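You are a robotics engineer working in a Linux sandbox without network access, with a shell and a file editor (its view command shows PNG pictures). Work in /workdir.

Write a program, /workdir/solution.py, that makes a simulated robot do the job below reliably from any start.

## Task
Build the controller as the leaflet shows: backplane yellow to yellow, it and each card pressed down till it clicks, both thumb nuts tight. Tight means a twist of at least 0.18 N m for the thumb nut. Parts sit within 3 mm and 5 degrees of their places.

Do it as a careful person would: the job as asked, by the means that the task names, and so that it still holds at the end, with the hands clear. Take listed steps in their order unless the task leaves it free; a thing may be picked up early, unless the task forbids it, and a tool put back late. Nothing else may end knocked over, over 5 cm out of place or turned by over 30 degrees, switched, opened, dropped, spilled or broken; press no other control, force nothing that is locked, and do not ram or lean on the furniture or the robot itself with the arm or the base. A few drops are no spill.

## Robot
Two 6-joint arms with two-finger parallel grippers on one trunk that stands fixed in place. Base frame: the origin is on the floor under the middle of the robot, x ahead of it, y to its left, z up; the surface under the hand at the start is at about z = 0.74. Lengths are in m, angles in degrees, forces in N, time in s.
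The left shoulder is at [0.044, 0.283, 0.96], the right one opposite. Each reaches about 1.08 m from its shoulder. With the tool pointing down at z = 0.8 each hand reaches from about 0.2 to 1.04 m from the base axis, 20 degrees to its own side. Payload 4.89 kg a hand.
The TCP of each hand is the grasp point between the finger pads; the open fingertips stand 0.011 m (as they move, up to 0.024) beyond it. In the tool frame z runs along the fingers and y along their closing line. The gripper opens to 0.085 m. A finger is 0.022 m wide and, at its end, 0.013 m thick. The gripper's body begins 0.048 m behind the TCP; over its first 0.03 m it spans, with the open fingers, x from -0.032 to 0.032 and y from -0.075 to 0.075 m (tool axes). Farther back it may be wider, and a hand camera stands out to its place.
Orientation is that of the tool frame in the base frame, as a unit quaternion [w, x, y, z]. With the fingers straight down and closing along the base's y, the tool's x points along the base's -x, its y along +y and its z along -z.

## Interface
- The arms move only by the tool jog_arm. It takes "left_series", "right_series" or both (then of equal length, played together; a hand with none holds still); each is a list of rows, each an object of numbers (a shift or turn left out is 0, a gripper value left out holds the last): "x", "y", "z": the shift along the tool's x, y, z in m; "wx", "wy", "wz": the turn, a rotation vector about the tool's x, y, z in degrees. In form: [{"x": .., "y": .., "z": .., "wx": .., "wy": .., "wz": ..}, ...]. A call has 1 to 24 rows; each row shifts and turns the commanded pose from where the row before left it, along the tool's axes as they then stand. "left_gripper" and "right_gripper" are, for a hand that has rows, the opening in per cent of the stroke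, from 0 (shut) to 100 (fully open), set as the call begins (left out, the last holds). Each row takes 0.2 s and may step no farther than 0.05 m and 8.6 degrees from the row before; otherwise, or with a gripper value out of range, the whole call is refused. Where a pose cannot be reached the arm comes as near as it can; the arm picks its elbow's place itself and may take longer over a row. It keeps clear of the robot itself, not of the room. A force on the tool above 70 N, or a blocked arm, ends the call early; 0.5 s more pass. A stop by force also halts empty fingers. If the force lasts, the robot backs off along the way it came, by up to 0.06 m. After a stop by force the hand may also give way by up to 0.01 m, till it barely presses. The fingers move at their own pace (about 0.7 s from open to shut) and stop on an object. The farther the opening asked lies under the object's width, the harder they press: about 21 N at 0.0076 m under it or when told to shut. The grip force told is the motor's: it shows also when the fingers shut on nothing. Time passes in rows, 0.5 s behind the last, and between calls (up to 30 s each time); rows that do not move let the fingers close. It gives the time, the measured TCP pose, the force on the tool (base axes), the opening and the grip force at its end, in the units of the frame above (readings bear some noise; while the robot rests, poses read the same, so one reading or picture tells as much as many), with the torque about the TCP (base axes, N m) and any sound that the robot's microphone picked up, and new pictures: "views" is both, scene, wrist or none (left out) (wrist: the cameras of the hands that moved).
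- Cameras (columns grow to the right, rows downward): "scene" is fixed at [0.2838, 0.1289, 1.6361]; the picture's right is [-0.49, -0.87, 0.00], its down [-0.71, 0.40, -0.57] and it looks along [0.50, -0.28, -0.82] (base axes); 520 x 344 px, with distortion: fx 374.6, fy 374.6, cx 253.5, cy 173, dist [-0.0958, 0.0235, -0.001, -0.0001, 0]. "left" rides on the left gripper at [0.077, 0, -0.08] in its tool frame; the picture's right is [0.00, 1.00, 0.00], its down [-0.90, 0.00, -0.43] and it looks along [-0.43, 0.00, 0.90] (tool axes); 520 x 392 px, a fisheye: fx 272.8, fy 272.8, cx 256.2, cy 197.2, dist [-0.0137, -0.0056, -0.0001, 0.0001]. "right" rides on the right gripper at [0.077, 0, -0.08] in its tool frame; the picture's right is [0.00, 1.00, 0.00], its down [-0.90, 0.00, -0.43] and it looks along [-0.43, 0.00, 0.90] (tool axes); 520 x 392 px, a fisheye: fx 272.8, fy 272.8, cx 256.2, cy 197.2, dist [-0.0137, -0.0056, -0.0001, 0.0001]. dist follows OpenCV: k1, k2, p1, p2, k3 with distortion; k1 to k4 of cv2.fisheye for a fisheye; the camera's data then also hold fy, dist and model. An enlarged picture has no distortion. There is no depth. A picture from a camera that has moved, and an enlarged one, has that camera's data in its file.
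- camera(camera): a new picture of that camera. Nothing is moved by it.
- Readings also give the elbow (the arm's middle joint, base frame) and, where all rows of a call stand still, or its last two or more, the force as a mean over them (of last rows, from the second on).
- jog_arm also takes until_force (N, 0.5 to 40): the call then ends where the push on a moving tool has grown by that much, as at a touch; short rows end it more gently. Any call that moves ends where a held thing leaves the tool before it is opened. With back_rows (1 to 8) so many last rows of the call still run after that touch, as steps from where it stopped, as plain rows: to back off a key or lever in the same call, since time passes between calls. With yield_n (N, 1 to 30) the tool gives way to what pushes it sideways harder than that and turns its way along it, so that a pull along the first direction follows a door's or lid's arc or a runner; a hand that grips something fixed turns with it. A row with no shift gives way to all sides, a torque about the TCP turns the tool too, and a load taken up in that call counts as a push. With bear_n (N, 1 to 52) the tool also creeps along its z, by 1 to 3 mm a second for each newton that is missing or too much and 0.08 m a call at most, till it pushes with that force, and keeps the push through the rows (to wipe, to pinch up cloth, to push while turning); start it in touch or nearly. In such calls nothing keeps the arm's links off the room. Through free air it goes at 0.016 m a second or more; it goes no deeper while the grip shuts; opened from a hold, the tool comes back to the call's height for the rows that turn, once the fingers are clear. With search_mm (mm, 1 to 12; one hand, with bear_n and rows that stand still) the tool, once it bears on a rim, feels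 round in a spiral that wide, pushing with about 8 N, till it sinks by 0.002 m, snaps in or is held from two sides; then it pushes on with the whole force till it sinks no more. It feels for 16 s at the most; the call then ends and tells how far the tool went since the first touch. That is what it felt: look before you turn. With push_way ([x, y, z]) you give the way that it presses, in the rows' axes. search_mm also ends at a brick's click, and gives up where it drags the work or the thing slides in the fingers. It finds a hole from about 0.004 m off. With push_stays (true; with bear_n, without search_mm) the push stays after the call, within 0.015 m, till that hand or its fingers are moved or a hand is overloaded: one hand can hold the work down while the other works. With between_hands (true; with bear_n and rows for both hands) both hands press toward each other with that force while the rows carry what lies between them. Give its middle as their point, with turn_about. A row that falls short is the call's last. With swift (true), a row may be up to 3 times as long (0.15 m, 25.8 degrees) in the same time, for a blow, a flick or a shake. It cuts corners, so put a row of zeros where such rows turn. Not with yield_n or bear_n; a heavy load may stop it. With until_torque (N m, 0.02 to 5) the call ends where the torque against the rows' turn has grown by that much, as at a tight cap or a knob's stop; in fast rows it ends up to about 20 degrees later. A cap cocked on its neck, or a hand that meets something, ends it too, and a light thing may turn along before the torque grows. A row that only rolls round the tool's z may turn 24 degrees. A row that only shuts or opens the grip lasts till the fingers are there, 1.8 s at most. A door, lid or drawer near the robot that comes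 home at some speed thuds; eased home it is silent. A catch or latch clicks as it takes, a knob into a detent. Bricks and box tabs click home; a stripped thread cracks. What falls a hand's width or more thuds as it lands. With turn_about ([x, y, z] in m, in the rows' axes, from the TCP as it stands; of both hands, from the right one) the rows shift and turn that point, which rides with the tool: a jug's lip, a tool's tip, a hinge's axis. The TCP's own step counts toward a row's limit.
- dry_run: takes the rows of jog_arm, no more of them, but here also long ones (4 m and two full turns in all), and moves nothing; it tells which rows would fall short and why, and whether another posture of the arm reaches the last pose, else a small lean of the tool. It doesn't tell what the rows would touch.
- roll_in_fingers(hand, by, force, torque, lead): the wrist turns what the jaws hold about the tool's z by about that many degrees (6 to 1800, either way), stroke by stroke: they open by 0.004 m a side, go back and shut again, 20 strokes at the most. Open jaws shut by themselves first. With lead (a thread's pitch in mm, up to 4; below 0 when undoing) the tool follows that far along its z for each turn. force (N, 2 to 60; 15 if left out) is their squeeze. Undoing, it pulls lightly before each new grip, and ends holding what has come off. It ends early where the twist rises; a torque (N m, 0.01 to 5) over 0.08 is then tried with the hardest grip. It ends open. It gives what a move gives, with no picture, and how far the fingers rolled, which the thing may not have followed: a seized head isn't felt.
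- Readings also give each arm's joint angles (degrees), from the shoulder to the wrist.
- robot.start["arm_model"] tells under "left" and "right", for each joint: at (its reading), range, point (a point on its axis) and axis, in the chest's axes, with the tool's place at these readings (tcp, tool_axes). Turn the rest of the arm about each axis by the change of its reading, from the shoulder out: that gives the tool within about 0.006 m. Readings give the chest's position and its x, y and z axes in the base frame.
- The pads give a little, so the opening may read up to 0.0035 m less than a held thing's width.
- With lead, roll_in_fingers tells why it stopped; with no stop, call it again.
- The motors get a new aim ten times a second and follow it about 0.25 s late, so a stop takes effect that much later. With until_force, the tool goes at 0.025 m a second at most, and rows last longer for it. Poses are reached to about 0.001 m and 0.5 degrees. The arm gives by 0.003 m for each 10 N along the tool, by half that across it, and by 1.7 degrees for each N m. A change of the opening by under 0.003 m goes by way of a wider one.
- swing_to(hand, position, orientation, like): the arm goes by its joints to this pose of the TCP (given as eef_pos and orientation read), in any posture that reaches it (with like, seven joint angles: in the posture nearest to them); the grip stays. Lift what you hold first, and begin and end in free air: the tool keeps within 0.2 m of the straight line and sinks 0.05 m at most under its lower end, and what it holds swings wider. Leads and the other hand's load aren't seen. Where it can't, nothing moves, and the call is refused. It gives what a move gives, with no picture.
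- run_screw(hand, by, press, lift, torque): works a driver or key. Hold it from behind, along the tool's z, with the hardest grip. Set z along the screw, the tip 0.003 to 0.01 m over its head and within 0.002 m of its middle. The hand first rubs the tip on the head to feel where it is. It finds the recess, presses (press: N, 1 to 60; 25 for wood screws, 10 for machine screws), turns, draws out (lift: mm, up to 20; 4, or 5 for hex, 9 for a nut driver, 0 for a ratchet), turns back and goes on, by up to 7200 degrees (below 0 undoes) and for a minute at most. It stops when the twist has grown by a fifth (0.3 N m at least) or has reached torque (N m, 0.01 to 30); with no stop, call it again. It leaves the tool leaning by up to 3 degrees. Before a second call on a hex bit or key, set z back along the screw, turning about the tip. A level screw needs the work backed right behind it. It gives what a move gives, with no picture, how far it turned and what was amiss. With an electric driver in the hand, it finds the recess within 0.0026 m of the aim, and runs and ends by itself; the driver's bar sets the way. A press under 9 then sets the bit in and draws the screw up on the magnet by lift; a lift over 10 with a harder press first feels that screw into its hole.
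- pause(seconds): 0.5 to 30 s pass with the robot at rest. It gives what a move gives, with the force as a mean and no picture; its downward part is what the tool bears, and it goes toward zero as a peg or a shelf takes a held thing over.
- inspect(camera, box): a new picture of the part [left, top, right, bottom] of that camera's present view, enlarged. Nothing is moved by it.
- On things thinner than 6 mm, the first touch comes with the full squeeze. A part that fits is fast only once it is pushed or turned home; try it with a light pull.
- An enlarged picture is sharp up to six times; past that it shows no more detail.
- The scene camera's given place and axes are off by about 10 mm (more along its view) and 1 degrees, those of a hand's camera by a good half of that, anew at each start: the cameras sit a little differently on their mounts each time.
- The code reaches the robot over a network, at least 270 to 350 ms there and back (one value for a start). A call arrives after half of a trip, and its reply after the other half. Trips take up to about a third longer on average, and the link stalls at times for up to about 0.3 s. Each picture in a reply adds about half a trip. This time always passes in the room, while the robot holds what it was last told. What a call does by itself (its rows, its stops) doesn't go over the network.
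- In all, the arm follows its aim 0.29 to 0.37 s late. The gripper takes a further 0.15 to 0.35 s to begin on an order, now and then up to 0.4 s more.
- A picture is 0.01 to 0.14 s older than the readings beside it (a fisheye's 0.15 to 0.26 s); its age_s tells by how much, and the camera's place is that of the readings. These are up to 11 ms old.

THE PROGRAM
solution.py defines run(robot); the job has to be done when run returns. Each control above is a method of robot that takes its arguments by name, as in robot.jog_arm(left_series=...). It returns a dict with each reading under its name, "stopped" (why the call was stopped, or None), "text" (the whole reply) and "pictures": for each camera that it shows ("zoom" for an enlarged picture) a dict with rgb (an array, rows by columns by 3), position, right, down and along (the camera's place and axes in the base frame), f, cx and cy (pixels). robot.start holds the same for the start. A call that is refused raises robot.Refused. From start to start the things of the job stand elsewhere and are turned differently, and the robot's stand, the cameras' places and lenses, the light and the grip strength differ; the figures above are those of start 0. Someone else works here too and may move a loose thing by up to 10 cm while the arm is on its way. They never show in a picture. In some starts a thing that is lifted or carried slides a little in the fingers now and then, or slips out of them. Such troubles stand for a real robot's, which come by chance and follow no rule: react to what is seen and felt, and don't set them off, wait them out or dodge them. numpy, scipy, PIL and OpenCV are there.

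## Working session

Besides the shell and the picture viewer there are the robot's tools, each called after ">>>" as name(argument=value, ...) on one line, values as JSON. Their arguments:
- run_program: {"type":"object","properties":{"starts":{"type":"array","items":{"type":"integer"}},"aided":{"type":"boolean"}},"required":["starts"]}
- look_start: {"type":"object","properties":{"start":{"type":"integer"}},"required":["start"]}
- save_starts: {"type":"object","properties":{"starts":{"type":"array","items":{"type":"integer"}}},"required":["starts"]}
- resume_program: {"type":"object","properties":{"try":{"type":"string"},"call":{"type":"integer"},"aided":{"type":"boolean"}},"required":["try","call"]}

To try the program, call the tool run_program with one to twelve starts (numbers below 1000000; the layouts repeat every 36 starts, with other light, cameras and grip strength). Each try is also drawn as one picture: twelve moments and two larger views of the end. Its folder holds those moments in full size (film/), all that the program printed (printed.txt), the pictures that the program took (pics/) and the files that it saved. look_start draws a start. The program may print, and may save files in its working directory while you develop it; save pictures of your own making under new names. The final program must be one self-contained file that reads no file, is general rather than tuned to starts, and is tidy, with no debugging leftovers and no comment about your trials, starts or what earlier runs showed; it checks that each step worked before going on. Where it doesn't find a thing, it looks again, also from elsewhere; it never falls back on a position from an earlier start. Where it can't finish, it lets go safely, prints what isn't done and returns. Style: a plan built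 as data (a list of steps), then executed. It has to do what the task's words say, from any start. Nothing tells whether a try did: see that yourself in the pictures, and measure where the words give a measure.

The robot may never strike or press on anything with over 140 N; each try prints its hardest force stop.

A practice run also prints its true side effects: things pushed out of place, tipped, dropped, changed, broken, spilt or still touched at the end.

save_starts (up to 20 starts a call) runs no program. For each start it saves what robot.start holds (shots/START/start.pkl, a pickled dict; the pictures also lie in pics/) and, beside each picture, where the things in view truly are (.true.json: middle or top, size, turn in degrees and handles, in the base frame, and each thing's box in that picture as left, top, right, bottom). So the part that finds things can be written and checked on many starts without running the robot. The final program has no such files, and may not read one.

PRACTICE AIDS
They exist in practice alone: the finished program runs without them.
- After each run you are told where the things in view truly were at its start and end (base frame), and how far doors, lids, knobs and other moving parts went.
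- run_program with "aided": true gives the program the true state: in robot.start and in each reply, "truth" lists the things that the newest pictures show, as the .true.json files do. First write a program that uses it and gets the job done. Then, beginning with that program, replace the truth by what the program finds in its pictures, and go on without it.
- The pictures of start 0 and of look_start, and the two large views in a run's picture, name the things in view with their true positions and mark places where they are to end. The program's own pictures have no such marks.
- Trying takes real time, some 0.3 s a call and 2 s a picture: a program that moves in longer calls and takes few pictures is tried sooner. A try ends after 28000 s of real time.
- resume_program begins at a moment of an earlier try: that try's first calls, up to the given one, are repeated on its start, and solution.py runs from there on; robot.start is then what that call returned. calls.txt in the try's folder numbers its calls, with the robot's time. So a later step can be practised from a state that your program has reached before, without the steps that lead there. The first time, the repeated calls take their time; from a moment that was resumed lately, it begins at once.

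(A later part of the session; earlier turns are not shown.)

```bash
cd /workdir && cat src/d_fitting.py src/d_fitting2.py
```

```text
# ---------------------------------------------------------------- fitting shapes to pictures

VIEW_DOUBT = (0.5, 0.5, 0.5, 0.1, 0.1, 0.1)
HUES = {"red": (0, 14), "orange": (22, 9), "yellow": (43, 10), "green": (143, 25), "blue": (230, 20)}


class View:
    """A picture of a hand camera, with the pose that the tool had: as commanded, unless it was read well off that."""

    def __init__(self, arm, picture):
        read = pose(*np.multiply(picture["position"], 1000))
        read[:3, :3] = np.transpose([picture["right"], picture["down"], picture["along"]])
        error = offset(arm.T, read @ inv(MOUNT))
        share = norm(error[:3]) ** 2 / (norm(error[:3]) ** 2 + 1.6 ** 2)
        self.arm, self.opening = arm, arm.width
        self.tool = nudged(arm.T, error * np.repeat([share, 0.8], 3))
        self.f, self.centre = picture["f"], np.array([picture["cx"], picture["cy"]])
        self.lens = picture.get("dist") if picture.get("model") == "fisheye" else None
        self.rgb = cv2.GaussianBlur(picture["rgb"].astype(np.float32), (0, 0), 0.7)
        self.tones = 16 * np.sqrt(self.rgb + 4)

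    @property
    def camera(self):
        return self.tool @ self.arm.mount

    def frame_of(self, thing):
        """The thing's pose in the camera's frame."""
        return inv(self.arm.mount) @ thing.pose if thing.holder is self.arm else inv(self.camera) @ thing.place

    def project(self, points):
        flat = points[..., :2] / np.maximum(points[..., 2:], 1e-3)
        if self.lens is not None:
            radius = np.maximum(np.linalg.norm(flat, axis=-1, keepdims=True), 1e-9)
            angle = np.arctan(radius)
            flat = flat / radius * angle * np.polyval(np.r_[self.lens[::-1], 1], angle ** 2)
        return flat * self.f + self.centre

    def within(self, pixels, margin=3):
        inside = ((pixels > margin) & (pixels < np.array(self.rgb.shape[1::-1]) - 1 - margin)).all(-1)
        return inside if self.lens is None else inside & (np.linalg.norm(pixels - self.centre, axis=-1) < 270)

    def clear(self, points, things):
        """Which of the points (camera frame) neither the things nor the hand hide."""
        seen = ~hidden(apply(self.arm.mount, points), self.arm.mount[:3, 3], hand_in_view(self.opening))
        for thing in things:
            back = inv(self.frame_of(thing))
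            local = apply(back, points)
            behind = seen & hidden(local, back[:3, 3], thing.shape.bounds[None])
            if behind.any():
                seen[behind] = ~hidden(local[behind], back[:3, 3], thing.shape.boxes)
        return seen

    def shows(self, points, things):
        """The pixels of the points (camera frame), and which of them are in sight."""
        pixels = self.project(points)
        seen = self.within(pixels)
        seen[seen] = self.clear(points[seen], things)
        return pixels, seen

    def likeness(self, colour):
        """How much each pixel has that colour, from 0 to 1, judged against the table's."""
        hue, tint, light = cv2.split(cv2.cvtColor(self.rgb / self.arm.table_colour, cv2.COLOR_RGB2HSV))
        if colour in HUES:
            middle, width = HUES[colour]
            return np.exp(-(wrap(hue - middle) / width) ** 2) * ramp(tint, 0.08, 0.3)
        grey = ramp(tint, 0.3, 0.15)
        if colour == "dark":
            return grey * ramp(light, 0.75, 0.55)
        if colour == "white":
            return grey * ramp(light, 0.85, 1.15)
        spread = np.abs(light - cv2.blur(light, (3, 3))) if colour == "even" else cv2.blur(
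            np.abs(light - cv2.blur(light, (5, 5))), (3, 3))
        even = ramp(spread, 0.04, 0.01) * ramp(light, 0.5, 0.7)
        return even * (grey if colour == "even" else ramp(tint, 0.1, 0.05))


def ramp(value, zero, one):
    return np.clip((value - zero) / (one - zero), 0, 1)


def disc(size):
    return cv2.getStructuringElement(cv2.MORPH_ELLIPSE, (round(size) | 1,) * 2)


def sample(image, pixels):
    grid = np.ascontiguousarray(pixels, np.float32).reshape(len(pixels), -1, 2)
    return cv2.remap(image, grid, None, cv2.INTER_LINEAR, borderMode=cv2.BORDER_REPLICATE).reshape(
        pixels.shape[:-1] + image.shape[2:])


class Trace:
    """The pieces of edge that a view shows of a thing and of what it holds, and the picture's edges beside each."""

    def __init__(self, view, thing, things, reach):
        self.view, self.thing, self.frame = view, thing, view.frame_of(thing) @ thing.pivot
        riders = [apply(rider.pose, rider.shape.pieces) for rider in things if rider.holder is thing]
        ends = apply(view.frame_of(thing), np.concatenate([thing.shape.pieces] + riders))
        pixels = view.project(ends)
        run = pixels[:, 1] - pixels[:, 0]
        shown = view.within(pixels).all(1) & (np.linalg.norm(run, axis=1) > 2)
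        if thing.shape is not PADS:
            shown[shown] = view.clear(ends[shown].reshape(-1, 3), things).reshape(-1, 2).all(1)
        self.count = int(shown.sum())
        if not self.count:
            return
        self.points, pixels, run = ends[shown].mean(1), pixels[shown], run[shown]
        normal = run[:, ::-1] * [-1, 1] / np.linalg.norm(run, axis=1, keepdims=True)
        middle = view.project(self.points)
        self.slope = np.stack([((view.project(self.points + 0.01 * axis) - middle) * normal).sum(1) / 0.01
                               for axis in np.eye(3)], 1)
        self.worth = np.ones(self.count)
        if thing.holder is view.arm and thing.shape is not PADS:
            # An edge that is seen nearly from the pads' plane tells nothing of a slide along them.
            own = self.slope @ self.frame[:3, :3]
            own *= np.abs(own) > 0.14 * lengths(own)[:, None]
            self.slope, self.worth = own @ self.frame[:3, :3].T, np.where(own[:, ::2].any(1), 1, 0.3)
        beside = np.arange(-reach - 1.0, reach + 1.1, 0.5)
        strip = (middle[:, None, None] + run[:, None, None] * np.linspace(-0.5, 0.5, 7)[:, None, None]
                 + normal[:, None, None] * beside[:, None])
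        profile = sample(view.tones, strip).mean(1)
        steep = np.linalg.norm(profile[:, 2:] - profile[:, :-2], axis=2)
        before, here, after = steep[:, :-2], steep[:, 1:-1], steep[:, 2:]
        self.strength = np.minimum(here / 14, 1) * ((here >= before) & (here > after) & (here > 2.5))
        self.beside = beside[2:-2] + np.clip(0.25 * (before - after) / np.minimum(before - 2 * here + after, -1e-6),
                                             -0.25, 0.25)
        self.reach = reach

    def lever(self, frame):
        """Pixels that each piece moves for a twist of its thing in that frame (given in the camera's)."""
        slope = self.slope @ frame[:3, :3]
        return np.c_[slope, np.radians(np.cross(apply(inv(frame), self.points), slope))]

    def nearest(self):
        """How far beside each piece its edge lies, and how plain that is."""
        best = (np.sqrt(self.strength) * np.exp(-2 * (self.beside / self.reach) ** 2)).argmax(1)
        rows = np.arange(self.count)
        return self.beside[rows, best], self.strength[rows, best]

    def votes(self, twists):
        """How many pieces meet an edge after each of these twists of the thing."""
        echo = cv2.GaussianBlur(self.strength.astype(np.float32), (0, 0), 2.5, sigmaY=0.01)
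        echo = np.pad(echo - echo.mean(1, keepdims=True), ((0, 0), (1, 1)))
        shifts = (twists @ self.lever(self.frame).T).astype(np.float32)
        columns = np.clip(np.rint(2 * shifts + echo.shape[1] // 2), 0, echo.shape[1] - 1).astype(np.int16)
        return echo[np.arange(self.count), columns].sum(1)


def traces_of(views, wanted, things, reach):
    traces = [Trace(view, thing, things, reach) for view in views for thing in wanted]
    return [trace for trace in traces if trace.count]


def sweep(view, thing, things, spans, count=1):
    """Poses of the thing, within spans about its pivot, at which many of its edges meet the picture's."""
    spans = np.array(spans, float)
    probe = Trace(view, thing, things, 1)
    if not probe.count:
        return [thing.pose]
    pixels = np.abs(probe.lever(probe.frame))[probe.worth == probe.worth.max()] * spans
    steps = np.minimum(np.ceil(np.percentile(pixels, 75, axis=0) / 1.5), 15).astype(int)
    grid = np.array(list(itertools.product(*(np.arange(-n, n + 1) for n in steps))))
    shares = grid / np.maximum(steps, 1)
    trace = Trace(view, thing, things, int(min(np.percentile(pixels.sum(1), 90), 70)) + 3)
    votes = trace.votes(shares * spans)
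    votes, poses = votes - 0.03 * votes.max() * (shares ** 2).sum(1), []
    for _ in range(count):
        best = votes.argmax()
        poses.append(thing.twisted(spans * shares[best]))
        votes[np.abs(grid - grid[best]).max(1) < 3] = -np.inf
    return poses


def fit(views, wanted, things, reaches=(5, 4, 3, 2, 2), mount_doubt=None):
    """Moves the wanted things, each within its doubt, till their edges lie on those of the views.

    With mount_doubt the camera's mount and the views' poses are fitted too.
    """
    doubts = [doubt for doubt in wanted.values()]
    if mount_doubt is not None:
        doubts += [VIEW_DOUBT] * len(views) + [mount_doubt]
    prior = np.diag(np.maximum(np.concatenate(doubts), 1e-4) ** -2.0)
    moved = np.zeros(len(prior))
    for reach in reaches:
        traces = traces_of(views, wanted, things, reach)
        if not traces:
            return
        blocks = []
        for trace in traces:
            block = np.zeros((trace.count, len(doubts), 6))
            block[:, list(wanted).index(trace.thing)] = trace.lever(trace.frame)
            if mount_doubt is not None:
                block[:, -1] = -trace.lever(np.eye(4))
                if trace.thing.holder is not trace.view.arm:
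                    block[:, len(wanted) + views.index(trace.view)] = -trace.lever(inv(trace.view.arm.mount))
            blocks.append(block.reshape(trace.count, -1))
        J = np.concatenate(blocks)
        gaps, trust = np.concatenate([trace.nearest() for trace in traces], axis=1)
        step = np.zeros(len(prior))
        for _ in range(6):
            weighted = J.T * trust / (1 + ((gaps - J @ step) / (0.22 * reach)) ** 2)
            step = np.linalg.solve(weighted @ J + prior, weighted @ gaps - prior @ moved)
        moved += step
        changes = step.reshape(-1, 6)
        for thing, change in zip(wanted, changes):
            thing.pose = thing.twisted(change)
        if mount_doubt is not None:
            for view, change in zip(views, changes[len(wanted):]):
                view.tool = view.tool @ twist(change)
            views[0].arm.mount = views[0].arm.mount @ twist(changes[-1])


def support(views, thing, things):
    """The share of the thing's edges in view that lie on edges of the pictures."""
    found = [(*trace.nearest(), trace.worth) for trace in traces_of(views, [thing], things, 3)]
    gaps, trust, worth = np.concatenate(found + [[[0], [0], [2]]], axis=1)
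    return float(np.average((np.abs(gaps) < 1.2) * np.minimum(2 * trust, 1), weights=worth))


def match(view, thing, things, spans, doubt):
    """Moves the thing to the pose within the spans that the view supports best."""
    trials = []
    for thing.pose in [thing.pose] + sweep(view, thing, things, spans, 4):
        fit([view], {thing: doubt}, things, (6, 4, 3, 2, 2))
        trials.append((support([view], thing, things) + 0.02 * (not trials), thing.pose))
    thing.pose = max(trials, key=lambda trial: trial[0])[1]


def colour_match(views, thing, things, default=0):
    """How well the thing's coloured spots agree with the views, by the worst colour in sight; else the default."""
    matches = []
    for colour, points in thing.shape.colours.items():
        values = []
        for view in views:
            pixels, seen = view.shows(apply(view.frame_of(thing), points), things)
            values += list(sample(view.likeness(colour), pixels[:, None])[seen, 0])
        if values:
            matches.append(np.mean(values))
    return float(min(matches, default=default))


def recognised(views, thing, things):
    return support(views, thing, things) > 0.5 and colour_match(views, thing, things, 1) > 0.12


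def calibrate(view):
    """Finds where the camera sits on its hand from a view of the open fingers. Tells how well that went."""
    arm = view.arm
    pads = Thing("pads", PADS, np.eye(4), arm)
    trials = []
    for depth in range(-20, 21, 4):
        arm.mount = MOUNT @ pose(z=depth)
        arm.mount = inv(sweep(view, pads, [], (10, 10, 0, 0, 0, 0))[0]) @ arm.mount
        fit([view], {pads: np.zeros(6)}, [], (8, 6, 4, 3, 2, 2), mount_doubt=(3, 3, 3, 0.7, 0.7, 0.7))
        trials.append((support([view], pads, []), arm.mount))
    share, arm.mount = max(trials, key=lambda trial: trial[0])
    return share


# ---------------------------------------------------------------- searching the table

CELL = 3.0
BENCH = np.stack(np.meshgrid(np.arange(480, 1170, CELL), np.arange(-840, 480, CELL), indexing="ij"), -1)


def bench_map(views, things, height, feature):
    """A feature of the views, laid on the level plane at that height and averaged. It is 0 where none sees."""
    points = np.dstack([BENCH, np.full(BENCH.shape[:2], TABLE + height)])
    total = weights = 0
    for view in views:
        local = apply(inv(view.camera), points)
        coarse = local[1::3, 1::3]
        seen = view.shows(coarse.reshape(-1, 3), things)[1].reshape(coarse.shape[:2])
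        weight = cv2.resize(seen.astype(np.float32), BENCH.shape[1::-1]) ** 2 / (local ** 2).sum(2) ** 2
        total, weights = total + weight * feature(view, view.project(local)), weights + weight
    return total / np.maximum(weights, 1e-20)


def edge_feature(view, pixels):
    """Edges as complex numbers: their plainness, turned by twice their direction."""
    tones = sample(view.tones, pixels)
    square = ((cv2.Sobel(tones, -1, 0, 1) + 1j * cv2.Sobel(tones, -1, 1, 0)) ** 2).mean(2)
    return -square / (np.abs(square) + 40 ** 2)


def seen_from_above(shape):
    """The middles and directions of a shape's level edges that show from above, grouped by height."""
    pieces = shape.pieces[np.abs(shape.pieces[:, 0, 2] - shape.pieces[:, 1, 2]) < 0.1]
    pieces = pieces[~hidden(pieces.mean(1) + [0, 0, 0.3], np.array([0, 0, 1e6]), shape.boxes * [1.001, 1.001, 1])]
    pieces = pieces[::max(1, len(pieces) // 120)]
    middles, runs = pieces.mean(1), pieces[:, 1] - pieces[:, 0]
    return middles, np.exp(2j * np.arctan2(runs[:, 1], runs[:, 0]))


def search(views, shape, things, count=4):
    """Likely poses of a shape that stands on the table, the best first."""
    middles, directions = seen_from_above(shape)
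    levels = np.round(middles[:, 2] / 5) * 5
    edges = {level: bench_map(views, things, level, edge_feature) for level in set(levels)}
    margin = 50
    edges = {level: [np.pad(cv2.GaussianBlur(part.astype(np.float32), (0, 0), 0.7), margin)
                     for part in (image.real, image.imag)] for level, image in edges.items()}
    layers = []
    for colour, points in shape.colours.items():
        image = bench_map(views, things, points[0, 2], lambda view, pixels: sample(view.likeness(colour), pixels))
        layers.append((np.pad(image.astype(np.float32), margin), points, 0.5 / len(points) / len(shape.colours)))
    rows, columns = BENCH.shape[:2]
    best, best_yaw = np.zeros((rows, columns), np.float32), np.zeros((rows, columns))
    for yaw in np.arange(0, 360, 360 if shape is NUT else 2.5):
        score = np.zeros((rows, columns), np.float32)

        def add(image, point, weight):
            i, j = np.rint(apply(pose(yaw=yaw), point)[:2] / CELL).astype(int) + margin
            cv2.scaleAdd(image[i:i + rows, j:j + columns], weight, score, score)

        for middle, level, direction in zip(middles, levels, directions * np.exp(2j * np.radians(yaw))):
            add(edges[level][0], middle, direction.real / len(middles))
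            add(edges[level][1], middle, direction.imag / len(middles))
        for image, points, weight in layers:
            for point in points:
                add(image, point, weight)
        best_yaw[score > best], best = yaw, np.maximum(best, score)
    poses = []
    for _ in range(count):
        cell = np.unravel_index(best.argmax(), best.shape)
        poses.append((float(best[cell]), pose(*BENCH[cell], TABLE, best_yaw[cell])))
        best[np.linalg.norm(BENCH - BENCH[cell], axis=2) < 25] = 0
    return poses


def table_colour(views):
    """The colour of the table, which fills most of the bench."""
    points = np.c_[BENCH[70:160:3, ::3].reshape(-1, 2), np.full(BENCH[70:160:3, ::3].size // 2, TABLE)]
    colours = []
    for view in views:
        pixels, seen = view.shows(apply(inv(view.camera), points), [])
        colours.append(sample(view.rgb, pixels[seen][:, None])[:, 0])
    return np.median(np.concatenate(colours), axis=0)


# ---------------------------------------------------------------- searching the space around a spot

BINS = 12
LINES = np.array([pose(yaw=137.508 * k)[:3, :3] @ (np.sqrt(1 - z * z), 0, z) for k, z in enumerate(np.linspace(0, 1, 110))])


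def edge_maps(view, size):
    """For each direction in the picture, how much nearer each pixel is to such an edge than those around it."""
    square = ((cv2.Sobel(view.tones, -1, 1, 0) + 1j * cv2.Sobel(view.tones, -1, 0, 1)) ** 2).mean(2)
    plain, maps = ramp(np.abs(square) ** 0.5, 10, 35), []
    for angle in np.arange(BINS) * 2 * np.pi / BINS:
        along = (plain * ramp(-np.cos(np.angle(square) - angle), 0.55, 0.9)).astype(np.float32)
        near = cv2.GaussianBlur(cv2.dilate(along, disc(size)), (0, 0), size / 4)
        maps.append(near - 0.7 * cv2.GaussianBlur(near, (0, 0), 2.5 * size))
    return np.array(maps)


class Space:
    """A grid of points over the table, with what the views show at each that the known things don't account for."""

    def __init__(self, views, things, spot, spacing):
        steps = np.arange(-40, 40) * spacing
        z, x, y = np.meshgrid(TABLE + np.arange(0, 80 + 30 * spacing, spacing), spot[0] + steps, spot[1] + steps, indexing="ij")
        self.views, self.spacing, self.strides = views, spacing, np.array([80, 1, 80 * 80])
        self.points = np.stack([x, y, z], -1).reshape(-1, 3)
        self.depth = np.full(len(self.points), np.inf)
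        for thing in things:
            local = apply(inv(thing.place), self.points)
            near = np.flatnonzero(((local > thing.shape.bounds[0] - 4) & (local < thing.shape.bounds[1] + 4)).all(1))
            for low, high in thing.shape.boxes:
                self.depth[near] = np.minimum(self.depth[near], np.maximum(low - local[near], local[near] - high).max(1))
        self.pixels, self.slopes, seen = [], [], []
        for view in views:
            local = apply(inv(view.camera), self.points)
            pixels = view.project(local)
            coarse = local.reshape(z.shape + (3,))[::2, ::2, ::2]
            shown = view.shows(coarse.reshape(-1, 3), things)[1].reshape(coarse.shape[:3])
            seen.append(shown.repeat(2, 0).repeat(2, 1).repeat(2, 2)[:len(z)].ravel() & view.within(pixels))
            columns, rows = np.rint(np.where(seen[-1][:, None], pixels, 0)).astype(np.int32).T
            self.pixels.append(rows * view.rgb.shape[1] + columns)
            self.slopes.append(np.array([(view.project(local + axis) - pixels) @ (1, 1j)
                                         for axis in view.camera[:3, :3]], np.complex64))
        self.weights = (seen / np.maximum(np.sum(seen, 0), 2.5)).astype(np.float32)

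    def volume(self, values):
        """The views' values averaged, as bytes. What lies in a known thing counts against, what lies on it counts nothing."""
        mean = (self.weights * values).sum(0)
        mean = np.where(self.depth < -1.5, -1, np.where(self.depth < 2, np.minimum(mean, 0), mean))
        return np.rint(100 + 100 * mean).astype(np.uint16)

    def edges(self):
        """A volume for the edges along each of the LINES."""
        maps = [edge_maps(view, self.spacing * np.median(np.abs(slopes).max(0))).reshape(BINS, -1)
                for view, slopes in zip(self.views, self.slopes)]
        return [self.volume([edge[np.rint(np.angle(line @ slopes) * (BINS / np.pi)).astype(int) % BINS, pixels]
                             for edge, slopes, pixels in zip(maps, self.slopes, self.pixels)])
                for line in LINES.astype(np.float32)]

    def colour(self, colour):
        return self.volume([1.3 * cv2.blur(view.likeness(colour), (5, 5)).ravel()[pixels] - 0.3
                            for view, pixels in zip(self.views, self.pixels)])


def attitudes(shape, spacing):
    """Rotations that move the shape's corners by about two spacings each. Half turns about its z are left out."""
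    half = np.ptp(shape.bounds, axis=0) / 2
    step, roll_step = np.degrees(2 * spacing / half.max()), min(45, np.degrees(2 * spacing / np.sort(half)[1]))
    angles = [(yaw, pitch, roll) for pitch in np.linspace(-90, 90, round(180 / step) | 1)
              for yaw in np.arange(0, 180, step / max(np.cos(np.radians(pitch)), 0.05))
              for roll in np.linspace(0, 360, 4 * round(90 / roll_step), endpoint=False)]
    return Rotation.from_euler("ZYX", angles, degrees=True).as_matrix() @ pose(yaw=90 * (half[1] > half[0]))[:3, :3]


def search_space(views, shape, things, spot, count=30):
    """Likely poses of a shape that lies anyhow near the spot, the best first."""
    space = Space(views, things, spot, 2.0 if shape is NUT else 4.0)
    pieces = shape.pieces[np.linspace(0, len(shape.pieces) - 1, 50).astype(int)]
    runs, (colour, coloured) = pieces[:, 1] - pieces[:, 0], next(iter(shape.colours.items()))
    points = np.r_[pieces.mean(1), coloured[::max(1, len(coloured) // 9)]] - shape.middle
    edges, tint, found = space.edges(), space.colour(colour), []
    for R in attitudes(shape, space.spacing):
        shifts = np.rint(points @ R.T / space.spacing).astype(int) @ space.strides
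        first, last = -shifts.min(), len(tint) - shifts.max()
        if first >= last:
            continue
        total = np.zeros(last - first, np.uint16)
        volumes = [edges[k] for k in np.abs(runs @ R.T @ LINES.T).argmax(1)]
        for shift, volume in itertools.zip_longest(shifts, volumes, fillvalue=tint):
            total += volume[first + shift:last + shift]
        best = total.argmax()
        T = np.eye(4)
        T[:3] = np.c_[R, space.points[first + best] - R @ shape.middle]
        found.append((float(total[best]), T))
    scores, poses = map(np.array, zip(*found))
    outlines, chosen = shape.pieces[::10, 0] @ poses[:, :3, :3].transpose(0, 2, 1) + poses[:, None, :3, 3], []
    for _ in range(count):
        best = scores.argmax()
        chosen.append(poses[best])
        scores[lengths(outlines - outlines[best]).max(1) < 4.5 * space.spacing] = -np.inf
    return chosen


def turned(shape, T, **angles):
    """The pose turned about the shape's middle."""
    return T @ pose(*shape.middle) @ turn(**angles) @ pose(*-shape.middle)


def lookalikes(shape, T):
    """Poses near this one, or turned over, in which the shape would look much the same."""
    ways = (T, turned(shape, T, x=180), turned(shape, T, y=180), T @ pose(yaw=180))[:2 if shape is NUT else 4]
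    near = [T @ pose(x, y) for x, y in ((5, 0), (-5, 0), (0, 5), (0, -5))]
    return [way @ pose(z=z) for way in ways for z in (0, 5, -5)] + near


def distinct(found, shape):
    """The scored poses without those that have the shape's middle where an earlier one has it."""
    middles = np.array([apply(T, shape.middle) for _, T in found])
    return [entry for k, entry in enumerate(found) if (lengths(middles[:k] - middles[k]) > 12).all()]


def likelihood(views, thing, things):
    """How well the thing's edges and colour agree with the views.

    It is less where little of the thing is in sight, where it would float and where it would lie inside another.
    """
    in_sight = sum(trace.count for trace in traces_of(views, [thing], things, 1)) / len(views) / len(thing.shape.pieces)
    agreement = support(views, thing, things) + 0.3 * ramp(colour_match(views, thing, things), 0.1, 0.5)
    over, beside = (clearance(thing.shape.boxes, thing.place, others)
                    for others in ([BENCH_TOP], [other for other in things if other is not thing]))
    amiss = max(0, -over - 2.5, -beside - 7.5, min(over, beside) - 4)
    return agreement * ramp(in_sight, 0, 0.12) - min(0.04 * amiss, 0.4)


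def faces_front(views, card, things):
    """Whether the card's label and chips, which are rich in contrast, are on the face that its pose says."""
    votes = 0
    for view, way in itertools.product(views, (1, -1)):
        frame = view.frame_of(card)
        eye = inv(frame)[:3, 3] - card.shape.middle
        for depth, heights in ((5.8, np.arange(73, 85)), (0.9, np.arange(20, 56, 3))):
            points = [(way * depth, y, z) for y in range(-18, 19) for z in heights]
            pixels, seen = view.shows(apply(frame, points), things)
            if seen.mean() > 0.4 and way * eye[0] > 0.2 * norm(eye):
                light = sample(view.rgb, pixels[seen][:, None]).sum(2)
                votes += eye[0] / norm(eye) * np.clip(light.std() / light.mean() - 0.13, -0.1, 0.1)
    return votes >= 0
```

```bash
cd /workdir && cat src/e_planning.py src/f_plan.py src/g_bench.py
```

```text
# ---------------------------------------------------------------- room to move

HOVER, FAR = 25.0, 30.0
BENCH_TOP = Thing("table", Shape([box(2000, 2000, (-50, 0))], spacing=4000), pose(z=TABLE))
JOINT = box(56, 56, 56)


def apart(boxes, others, frames):
    """For each frame, how far each of the other boxes lies from each of the boxes, along the boxes' axes."""
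    middles = (frames[:, :3, :3] @ others.mean(1).T + frames[:, :3, 3:])[:, :, None]
    spans = (np.abs(frames[:, :3, :3]) @ np.ptp(others, axis=1).T / 2)[:, :, None]
    return (np.abs(middles - boxes.mean(1).T[..., None]) - spans - np.ptp(boxes, axis=1).T[..., None] / 2).max(1)


def gap(boxes, others, frames):
    """The least distance between two sets of boxes, of which the second lies in each of the frames."""
    return np.maximum(apart(boxes, others, frames), apart(others, boxes, inv(frames)).transpose(0, 2, 1)).min((1, 2))


def clearance(boxes, frames, things):
    """How far the things are from the boxes in each of the frames; FAR at the most."""
    back, hull = inv(frames.reshape(-1, 4, 4)), np.array([[boxes[:, 0].min(0), boxes[:, 1].max(0)]])
    least = np.full(len(back), FAR)
    for thing in things:
        places = back @ thing.place
        near = np.flatnonzero(gap(hull, thing.shape.bounds[None], places) < least)
        for some in np.array_split(near, len(near) // 500 + 1) if len(near) else ():
            least[some] = np.minimum(least[some], gap(boxes, thing.shape.boxes, places[some]))
    return least.reshape(frames.shape[:-2])


def finger_boxes(width, opening):
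    """The room that the fingers take as they shut from an opening to a width."""
    inner, outer, tip = width / 2, opening / 2, fingertip(width)
    return np.array(mirrored("y", box(7, (inner, outer + 7), (tip - 4, tip)),
                             box(11, (inner, outer + 13), (tip - 38, tip - 4))))


def hand_boxes(opening):
    inner, tip = opening / 2, fingertip(opening)
    return np.array([box(20, inner + 20, (-50, tip - 34)), box(15, inner + 38, (-50, tip - 42)),
                     box(20, 64 + opening / 7, (-120, -42)), box(38, 45, (-240, -48)), box((-56, 102), 25, (-125, -72))])


def wrist_points(side, T):
    """The middles of cubes whose bottoms lie as low as the wrist's joints and the thinner links behind them."""
    wrist, knuckle, end, elbow = posture(side, T).joints
    links = np.stack([(knuckle + end) / 2, end, 0.8 * end + 0.2 * elbow]) + (0, 0, 12)
    return np.stack([wrist, knuckle, *links], -2)


def strain(side, T, caution):
    """How near the arm is to its limits; infinite past them."""
    arm, lean = posture(side, T), 180 - tilt_of(T)
    roll = np.abs(arm.roll)
    effort = 0.25 * np.maximum(0, 45 - arm.spare) + 0.2 * np.maximum(0, roll - 140) + 0.01 * roll + 0.5 * lean
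    return np.where((arm.spare > 6 + caution) & (roll < 172.5 - caution / 4) & (lean < 62), effort, np.inf)


def hardship(side, T, hold, opening, things, caution, margin):
    """How hard it is to come to each of the tool poses and to leave it, with that margin to the things."""
    effort = strain(side, T, caution)

    def add(cost):
        left = effort < np.inf
        effort[left] += cost(T[left], margin[left])

    def cramp(room, least):
        return np.where(room > least, 2 * np.maximum(0, 7 - room), np.inf)

    fingers, hand, solid = finger_boxes(hold.width, opening), hand_boxes(opening), things + [BENCH_TOP]
    add(lambda T, _: np.maximum(strain(side, backed(T, HOVER), caution), strain(side, raised(T, hold.rise), caution))
        - strain(side, T, caution))
    add(lambda T, _: np.where(clearance(fingers, T, [BENCH_TOP]) > 0.4, 0, np.inf))
    add(lambda T, more: cramp(clearance(hand, T, solid), 3 + more))
    add(lambda T, more: cramp(clearance(fingers, T, things), 1 + more))
    add(lambda T, _: cramp(clearance(JOINT[None], placed(wrist_points(side, T)), solid).min(1), 8))
    add(lambda T, _: cramp(clearance(np.r_[fingers, hand], backed(T, HOVER), things), 1))
    return effort


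def cells(points):
    """The indices of these points in the maps of the bench."""
    index = np.rint((points[..., :2] - BENCH[0, 0]) / CELL).astype(int)
    return tuple(np.moveaxis(np.clip(index, 0, np.array(BENCH.shape[:2]) - 1), -1, 0))


def heights(things, margin=0):
    """A map of the things' tops, widened by the margin. It is 0 where there are none."""
    tops = np.zeros(BENCH.shape[:2], np.float32)
    solids = [apply(thing.place, corners(b)) for thing in things for b in thing.shape.boxes]
    for points in sorted(solids, key=lambda points: points[:, 2].max()):
        cv2.fillConvexPoly(tops, cv2.convexHull(np.c_[cells(points)[::-1]].astype(np.int32)), points[:, 2].max())
    return cv2.dilate(tops, disc(2 * margin / CELL))


def inland(mask):
    """How far each cell lies within a mask of the bench."""
    return cv2.distanceTransform(mask.astype(np.uint8), cv2.DIST_L2, 3) * CELL


def skimming(side, way, points, relief, wall, slope):
    """The way lifted so that these points of the tool pass over the relief, and drawn back into reach and off the wall."""
    lowest, rows = way[:, 2, 3].copy(), np.arange(len(way))
    for _ in range(60):
        joints = (wrist_points(side, way)[:, :, None] + corners(JOINT) * [0.7, 0.7, 1]).reshape(len(way), -1, 3)
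        body = np.concatenate([points @ way[:, :3, :3].transpose(0, 2, 1) + way[:, None, :3, 3], joints], 1)
        least = np.maximum(lowest, way[:, 2, 3] + (relief[cells(body)] - body[..., 2]).max(1))
        lift = (least - slope * np.maximum(0, np.abs(rows[:, None] - rows) - 0.5)).max(1) - way[:, 2, 3]
        way[:, 2, 3] += lift
        beyond = np.maximum(0, 6 - posture(side, way).spare)
        stuck = (beyond > 0) | (wall[cells(body)] > body[..., 2] + lift[:, None]).any(1)
        if not stuck.any():
            break
        back = SHOULDER[side][:2] - way[stuck, :2, 3]
        way[stuck, :2, 3] += back * ((4 + beyond[stuck] / 2) / lengths(back))[:, None]
    return [*way, raised(way[-1], least[-1] - way[-1, 2, 3])]


# ---------------------------------------------------------------- the plan

UPRIGHT, UPSIDE_DOWN = (np.eye(4),), (turn(x=180),)
ON_A_FACE, ON_AN_EDGE = (turn(y=90), turn(y=-90)), (turn(x=90), turn(x=-90))
ALONG_X, ALONG_Y, ALL_ROUND = (90, -90), (0, 180), range(0, 360, 20)


@dataclass(frozen=True, eq=False)
class Grip:
    """An arm, and its tool's pose in the frame of the thing that it holds."""
    side: str
    hold: object
    grasp: np.ndarray
    effort: float


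class Hold:
    """Grips from above on a thing that lies in one of some attitudes, with the fingertips down to one of the points.

    The tool is turned by one of the yaws, leans about its closing line by up to lean and across it by one of the cants.
    The openings are the thing's width, that of the fingers as they come and that as they go.
    Rise is the lift that frees the thing.
    """

    def __init__(self, points, yaws, lean, openings, rise=95, attitudes=UPRIGHT, cants=(0,), seats=True, effort=0,
                 clear_of=None):
        (self.width, self.opening, self.release), self.rise, self.seats = openings, rise, seats
        tools = [self.standing(pose(yaw=yaw) @ DOWN @ turn(x=cant) @ turn(y=angle))
                 for yaw, cant, angle in itertools.product(yaws, cants, range(-lean, lean + 1, 5))]
        grasps = np.array([inv(attitude) @ pose(*apply(attitude, point)) @ tool
                           for attitude, point, tool in itertools.product(attitudes, points, tools)])
        if clear_of:
            hand = np.r_[finger_boxes(self.width + 3, self.opening), hand_boxes(self.opening)]
            grasps = grasps[clearance(hand, grasps, [Thing("", clear_of, np.eye(4))]) > 0.8]
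        self.grips = [Grip(side, self, grasp, effort) for side in SIDES for grasp in grasps]

    def standing(self, rotation):
        """The tool so turned, with its pads over the origin and its fingertips down to it."""
        T = rotation @ pose(z=9 - fingertip(self.width))
        return raised(T, -min(apply(T, corners(b))[:, 2].min() for b in finger_boxes(self.width, self.opening)))


@dataclass(frozen=True)
class Step:
    """A part and its seat in the cage."""
    name: str
    shape: Shape
    x: float
    z: float
    entry: float            # the height over the seat at which it begins to slide in
    finish: str             # "click", "rest" or "screw"
    holds: tuple            # for the part as it is laid out
    spare_holds: tuple      # for the part once it has fallen
    top: tuple              # where it is pressed down
    drop: float = 0         # the height over the seat at which it is let go, if it slides in guides
    spins: tuple = (0,)     # the yaws that leave it as it was

    @property
    def attitudes(self):
        return ON_A_FACE if self.drop else UPRIGHT


def plate_holds(shape):
    """Holds for a card or a cassette that has fallen: on its handle, across its rim, or from its top to its foot."""
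    (_, _, low), (half, end, top) = shape.boxes[0]
    (_, _, foot), (thin, side, shoulder) = shape.boxes[1]
    ends, faces, rim, lip, height = (np.minimum(STROKE, size + np.array([0.4, *room])) for size, room in (
        (2 * end, (14, 9)), (2 * half, (14, 5)), (2 * thin, (14, 12)), (top - low, (8, 8)), (shoulder - foot, (12, 9))))
    spare = functools.partial(Hold, clear_of=shape)
    holds = [spare([(0, 0, top - 10)], ALONG_Y, 45, ends, effort=5),
             spare(spots([0], [-14, 0, 14], top - 10), ALONG_X, 60, faces, effort=5)]
    for way, flat, edge in zip((1, -1), ON_A_FACE, ON_AN_EDGE):
        holds += [spare([(way * (half - depth), 0, z) for depth in (1, 4) for z in (top - 5, top - 1.5, top + 1.5)],
                        ALONG_Y, 60, ends, attitudes=[flat]),
                  spare([(0, way * (end - 14), top - 5)], ALONG_X, 40, faces, attitudes=[edge], effort=10)]
    spare = functools.partial(spare, seats=False, effort=25)
    for way, flat, edge in zip((1, -1), ON_A_FACE, ON_AN_EDGE):
        holds += [spare([(0, way * (side - 12), z) for z in (foot + 10, low - 30, low - 14)], ALONG_X, 50, rim,
                        attitudes=[edge]),
                  spare(spots([way * 0.5, way * 3], [2 - side, side - 13], (foot + shoulder) / 2), ALONG_X, 50, height,
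                        attitudes=[flat])]
        if half > thin:
            holds += [spare(spots([-way * (thin + 1)], [-12, 12], (low + top) / 2), ALONG_X, 50, lip, attitudes=[flat])]
    return (*holds, spare(spots([0], [8 - side, side - 8], shoulder - 12), ALONG_X, 40, rim),
            spare(spots([0], [-25, 0, 25], 13), ALONG_X, 50, rim, attitudes=UPSIDE_DOWN))


def card_step(colour, slot):
    return Step(f"{colour} card", CARDS[colour], slot, 14.5, 38, "click", (BY_CARD_HANDLE,), plate_holds(CARDS[colour]),
                (0, 0, 86.6), drop=13)


BY_CONNECTORS = Hold([(0, -2, 2.8)], ALONG_X, 25, (38.3, 43, 43))
BY_ONE_CONNECTOR = Hold(spots(range(-70, 71, 28), [-6], 3.5), ALONG_Y, 50, (65.3, 80, 75), seats=False)
BY_CARD_HANDLE = Hold([(0, 0, 75)], ALONG_X, 40, (12.2, 21, 16))
BY_FAN_HANDLE = Hold([(0, 0, 82)], ALONG_X, 35, (11.9, 26, 16))
BY_FILTER_HANDLE = Hold(spots([0], [-18, 18], 80.5), ALONG_X, 35, (7.9, 24, 12))
BY_BAR = tuple(Hold([(-x * way, 0, 1)], [90 - 90 * way], 30, (18.2, 30, 28), 25, effort=0.4 * x)
               for x in (28, 50) for way in (1, -1))
BY_FAR_BAR = Hold(spots([-50, 0, 50], [0], 0.8), ALONG_Y, 20, (18.2, 26, 26), 25, cants=(8, -8, 11, -11), seats=False, effort=30)
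BY_FALLEN_BAR = (Hold(spots(range(-70, 71, 35), [0], 1.5), ALONG_Y, 45, (18.2, 32, 28), seats=False, effort=25),
                 *(Hold(spots([-40, 0, 40], [-6 * way], 4.85), ALONG_Y, 20, (10.1, 26, 26), attitudes=[lying], seats=False)
                   for way, lying in zip((1, -1), ON_AN_EDGE)))
BY_NUT = (Hold([(0, 0, 1.5)], ALL_ROUND, 0, (26.6, 42, 40), 25),
          Hold([(0, 0, 1.5)], ALL_ROUND, 50, (26.6, 42, 40), 25, seats=False),
          Hold([(0, 0, 1.5)], ALL_ROUND, 50, (26.6, 35, 35), 25, cants=(8, -8), seats=False, effort=20))
BY_FALLEN_NUT = (Hold([(0, 0, 6)], ALL_ROUND, 60, (26.6, 38, 34), seats=False, effort=10),
                 Hold([(0, 0, 12.8)], ALL_ROUND, 60, (26.6, 42, 34), attitudes=UPSIDE_DOWN, seats=False))
RAKE_GAP = 5
BEHIND_BAR = {way: Hold([(0, -(20 + RAKE_GAP) * way, 1.5)], ALONG_X, 45, (STROKE,) * 3, 25) for way in (1, -1)}
BY_RAIL = [Hold(spots([x], [-52.2, 52.2], 44), ALONG_Y, 25, (11.6, 28, 28), 25, effort=abs(x))
           for x in (-14, 14, 42, FAN_SLOT, FILTER_SLOT)]

PLAN = [
    Step("backplane", BACKPLANE, -28, 11, 4, "click", (BY_CONNECTORS,), (BY_ONE_CONNECTOR,), (14, -6, 11.2)),
    *map(card_step, ("red", "blue", "white", "green", "green", "yellow"), CARD_SLOTS),
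    Step("air filter", FILTER, FILTER_SLOT, 8, 51, "rest", (BY_FILTER_HANDLE,), plate_holds(FILTER), (0, 0, 93.4), drop=18),
    Step("fan cassette", FAN, FAN_SLOT, 8, 51, "rest", (BY_FAN_HANDLE,), plate_holds(FAN), (0, 0, 93.4), drop=18),
    Step("retaining bar", BAR, 0, 102, 16, "rest", (*BY_BAR, BY_FAR_BAR), BY_FALLEN_BAR, (0, 0, 9.7), spins=ALONG_Y),
    *(Step("thumb nut", NUT, x, 118, 0, "screw", BY_NUT, BY_FALLEN_NUT, None, spins=ALL_ROUND) for x in (-STUD, STUD)),
]


# ---------------------------------------------------------------- the bench

ON_TABLE, ANYHOW = (5, 5, 0.05, 0.05, 0.05, 3), (6, 6, 6, 8, 8, 8)
WALL_SLOPE, WALL_STEPS = 1.87, (0, 12, 24, 38, 52, 72, 145)


def block(thing, margin=0):
    """A solid block around the thing."""
    return Thing(thing.name, Shape([thing.shape.bounds + [[-margin], [margin]]], spacing=400), thing.place)


def footprint(shape, inset=0):
    (x0, y0, z0), (x1, y1, z1) = shape.bounds + [[inset], [-inset]]
    return np.array(spots(np.linspace(x0, x1, 7), np.linspace(y0, y1, 3), z0) + spots((x0, x1), (y0, y1), z1))


def grounded(shape, T):
    """The pose moved up or down till the shape touches the table."""
    return raised(T, TABLE - min(apply(T, corners(b))[:, 2].min() for b in shape.boxes))


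class Bench:
    """What lies where."""

    def __init__(self):
        self.cage = Thing("cage", CAGE)
        self.parts = [Thing(step.name, step.shape, step=step) for step in PLAN]
        self.sought = [self.cage, Thing("card rack", LOADED_RACK), Thing("cassette stand", LOADED_STAND),
                       *(part for part in self.parts if part.shape in (BACKPLANE, BAR, NUT))]
        self.things, self.wall = [], []
        self.table = self.clutter = None

    def others(self, *things):
        return [other for other in self.things + self.wall if other not in things]

    def loose(self):
        return [thing for thing in self.things if thing.step and not thing.holder]

    def astray(self):
        """The parts that lie otherwise than they were laid out."""
        return [part for part in self.loose() if part.step.drop or not np.allclose(part.pose, on_table(part.pose))]

    def to_do(self):
        return [part for part in self.parts if part.holder is not self.cage]

    def lose(self, part):
        part.hand_to(None)
        self.things.remove(part)

    def seats(self, part):
        return np.array([self.cage.pose @ pose(part.step.x, 0, part.step.z, spin) for spin in part.step.spins])

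    def slots(self, part):
        """The holders and places of the free slots in which the part can stand."""
        slots = [(holder, holder.pose @ pose(x, 0, HOLDER_FLOOR, yaw)) for holder in self.things
                 for x in {RACK: RACK_SLOTS, STAND: STAND_SLOTS}.get(holder.shape, ()) for yaw in ALONG_Y]
        taken = [other.place[:3, 3] for other in self.others(part) if other.step]
        return [(holder, place) for holder, place in slots
                if part.step.drop and lengths(taken - place[:3, 3]).min() > 10]

    def homes(self, part):
        """The free slots, and the seat if it is the part's turn."""
        return self.slots(part) + [(self.cage, seat) for seat in self.seats(part) if part is self.to_do()[0]]

    def straighten(self, part):
        """Puts the part into the slot or seat, or upright on the table, where it very nearly stands so."""
        middle = pose(*part.shape.middle)
        for holder, place in self.homes(part) + [(None, on_table(part.place))]:
            error = offset(place @ middle, part.place @ middle)
            on_stud = holder and part.shape is NUT and norm(error[:2]) < 6 and -10 < error[2] < 3
            if on_stud or norm(error[:2]) < 4 and abs(error[2]) < 5 and norm(error[3:]) < 5:
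                part.pose, part.holder = raised(place, error[2] if on_stud else 0), None
                return part.hand_to(holder)

    # ---- things as they were laid out

    def find(self, views, thing):
        """Searches the table for the thing. Tells whether it is there."""
        own = [part for part in self.things if part.holder is thing]
        others, before = self.others(thing, *own, *self.wall), thing.pose
        for score, thing.pose in search(views, thing.shape, others):
            if score > 0.6 and clearance(thing.shape.boxes, thing.pose, others) > -8:
                fit(views, {thing: ON_TABLE}, others + own + [thing], (7, 5, 4, 3, 2, 2))
                if recognised(views, thing, others + own + [thing]):
                    thing.pose = on_table(thing.pose)
                    return True
        thing.pose = before
        return False

    def survey(self, views):
        """Looks for all that is still sought, and maps the table once all is found."""
        for thing in list(self.sought):
            if self.find(views, thing):
                self.sought.remove(thing)
                self.things.append(thing)
                if thing.shape is LOADED_RACK:
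                    self.unpack(views, thing, RACK, RACK_SLOTS, list(CARDS.values()), (0, 180))
                elif thing.shape is LOADED_STAND:
                    self.unpack(views, thing, STAND, STAND_SLOTS, (FAN, FILTER), (0,))
        if not self.sought:
            self.map_table(views)

    def unpack(self, views, holder, empty, slots, kinds, spins):
        """Tells by their colours which parts stand in the holder's slots, and which way they face."""
        parts = [part for part in self.parts if part.shape in kinds]
        places, trials = [pose(slot, 0, HOLDER_FLOOR) for slot in slots], []
        for holder.pose in [holder.pose @ pose(yaw=spin) for spin in spins]:
            matches = np.array([[colour_match(views, replace(part, pose=place, holder=holder), self.things)
                                 for place in places] for part in parts])
            rows, columns = linear_sum_assignment(matches, maximize=True)
            trials.append((matches[rows, columns].sum(), holder.pose, columns))
        _, holder.pose, columns = max(trials, key=lambda trial: trial[0])
        holder.shape = empty
        for part, column in zip(parts, columns):
            part.pose, part.holder = places[column], holder
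        self.things += parts

    def bareness(self, views):
        """A map that is above 0 on bare table, below 0 on anything unknown and 0 where the views don't see."""
        blocks = [block(thing, 10) for thing in self.things]
        return bench_map(views, blocks, 0, lambda view, pixels: sample(view.likeness("bare"), pixels) - 0.4)

    def map_table(self, views):
        """Maps the table, and takes whatever stands behind it, such as the leaflet, for a sloping wall."""
        bare = self.bareness(views)
        self.clutter = cv2.dilate((bare < 0).astype(np.uint8), disc(5)) > 0
        foreign = cv2.morphologyEx((bare < 0).astype(np.uint8), cv2.MORPH_OPEN, np.ones((3, 3)))
        _, labels, stats, _ = cv2.connectedComponentsWithStats(foreign)
        foreign = (labels > 0) & (stats[labels, cv2.CC_STAT_AREA] > 250)
        labels = cv2.connectedComponents((~foreign).astype(np.uint8), connectivity=4)[1]
        begun = np.cumsum((bare > 0.3) | (heights(self.things) > 0), axis=0) > 0
        self.table = (labels == labels[cells(self.cage.pose[:3, 3])]) & begun
        within = cv2.erode(self.table.astype(np.uint8), np.ones((1, 21)))
        behind = foreign & (np.cumsum(within, axis=0) > 60)
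        front = np.where(behind, BENCH[..., 0], 1400).min(0)
        usual = median_filter(front, 41)
        front, boxes = minimum_filter(np.clip(front, usual - 12, usual), 5) // 8 * 8, []
        for x, columns in itertools.groupby(zip(front, BENCH[0, :, 1]), lambda column: column[0]):
            ys = [y for _, y in columns]
            boxes += [box((x + back, x + 300), (ys[0] - CELL / 2, ys[-1] + CELL / 2), (0, WALL_SLOPE * further))
                      for back, further in zip(WALL_STEPS, WALL_STEPS[1:]) if x + back < BENCH[-1, 0, 0]]
        self.wall = [Thing("wall", Shape(boxes, spacing=400), pose(z=TABLE))] if boxes else []

    # ---- parts that have fallen

    def strays(self, views):
        """The middles of the largest patches on the table that were bare, and that no known thing accounts for."""
        foreign = (self.bareness(views) < 0) & self.table & ~self.clutter
        foreign = cv2.morphologyEx(foreign.astype(np.uint8), cv2.MORPH_CLOSE, disc(7))
        _, _, stats, middles = cv2.connectedComponentsWithStats(cv2.morphologyEx(foreign, cv2.MORPH_OPEN, disc(3)))
        largest = np.argsort(-stats[1:, cv2.CC_STAT_AREA])[:3] + 1
        return [np.r_[BENCH[0, 0] + CELL * middles[k, ::-1], TABLE] for k in largest]

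    def ranked(self, views, part, starts):
        """The poses to which the part fits from these, the likeliest first, each with its likelihood."""
        things, found = self.things + [part], []
        for part.pose in starts:
            fit(views, {part: ANYHOW}, things, (10, 8, 6, 4, 3, 2, 2))
            found.append((likelihood(views, part, things), part.pose))
        return sorted(found, key=lambda entry: -entry[0])

    def guesses(self, views, part, spot):
        """Where the part may lie near the spot."""
        homes = [place for _, place in self.homes(part) if norm((place[:3, 3] - spot)[:2]) < 80]
        found = self.ranked(views, part, homes + search_space(views, part.shape, self.things, spot))
        again = [start for _, place in distinct(found, part.shape)[:4] for start in lookalikes(part.shape, place)]
        found = sorted(found + self.ranked(views, part, again), key=lambda entry: -entry[0])
        return [place for score, place in distinct(found, part.shape)[:3] if score > 0.5]

    def confirm(self, views, part):
        """Fits the part to close views of its guessed place. Tells whether it is there."""
        score, part.pose = self.ranked(views, part, lookalikes(part.shape, part.pose))[0]
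        if score < 0.75:
            return False
        if part.shape is BAR and tilt_of(part.pose) > 90:
            part.pose = turned(BAR, part.pose, x=180)
        if part.shape in CARDS.values() and not faces_front(views, part, self.things):
            part.pose = part.pose @ pose(yaw=180)
        if abs(grounded(part.shape, part.pose) - part.pose).max() < 3:
            part.pose = grounded(part.shape, part.pose)
        self.things.append(part)
        self.straighten(part)
        return True

    # ---- ways through the air

    def course(self, arm, target):
        """Poses that lead from over the tool to over the target. A load stays low, and off the table's edges."""
        load = [thing for thing in self.things if thing.holder is arm]
        hand = outline(np.r_[finger_boxes(0, arm.width), hand_boxes(STROKE)])
        points = dotted(np.concatenate([hand] + [apply(part.pose, outline(part.shape.boxes)) for part in load]), 20)
        relief = np.maximum(heights(self.others(*load, *self.wall), 12) + 12, TABLE + (22 if load else 140))
        way = np.array([arm.T] + between(arm.side, arm.T, target, 25 if load else 42))
        way[1:-1, 2, 3] = way[[0, -1], 2, 3].min()
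        aside = np.outer(np.sin(np.linspace(0, np.pi, len(way))), np.cross((target - arm.T)[:3, 3], (0, 0, 1)))
        ways = {bulge: skimming(arm.side, placed(bulge * aside) @ way, points.reshape(-1, 3), relief,
                                heights(self.wall, 6), 15 if load else 30)
                for bulge in ((0, 0.2, -0.2, 0.4, -0.4) if load else (0,))}

        def risk(bulge):
            track = (ways[bulge] @ load[0].pose)[:, :3, 3]
            return np.mean(track[:, 2] + 2 * np.maximum(0, 130 - inland(self.table)[cells(track)])) + 40 * abs(bulge)

        return ways[min(ways, key=risk) if load else 0]
```

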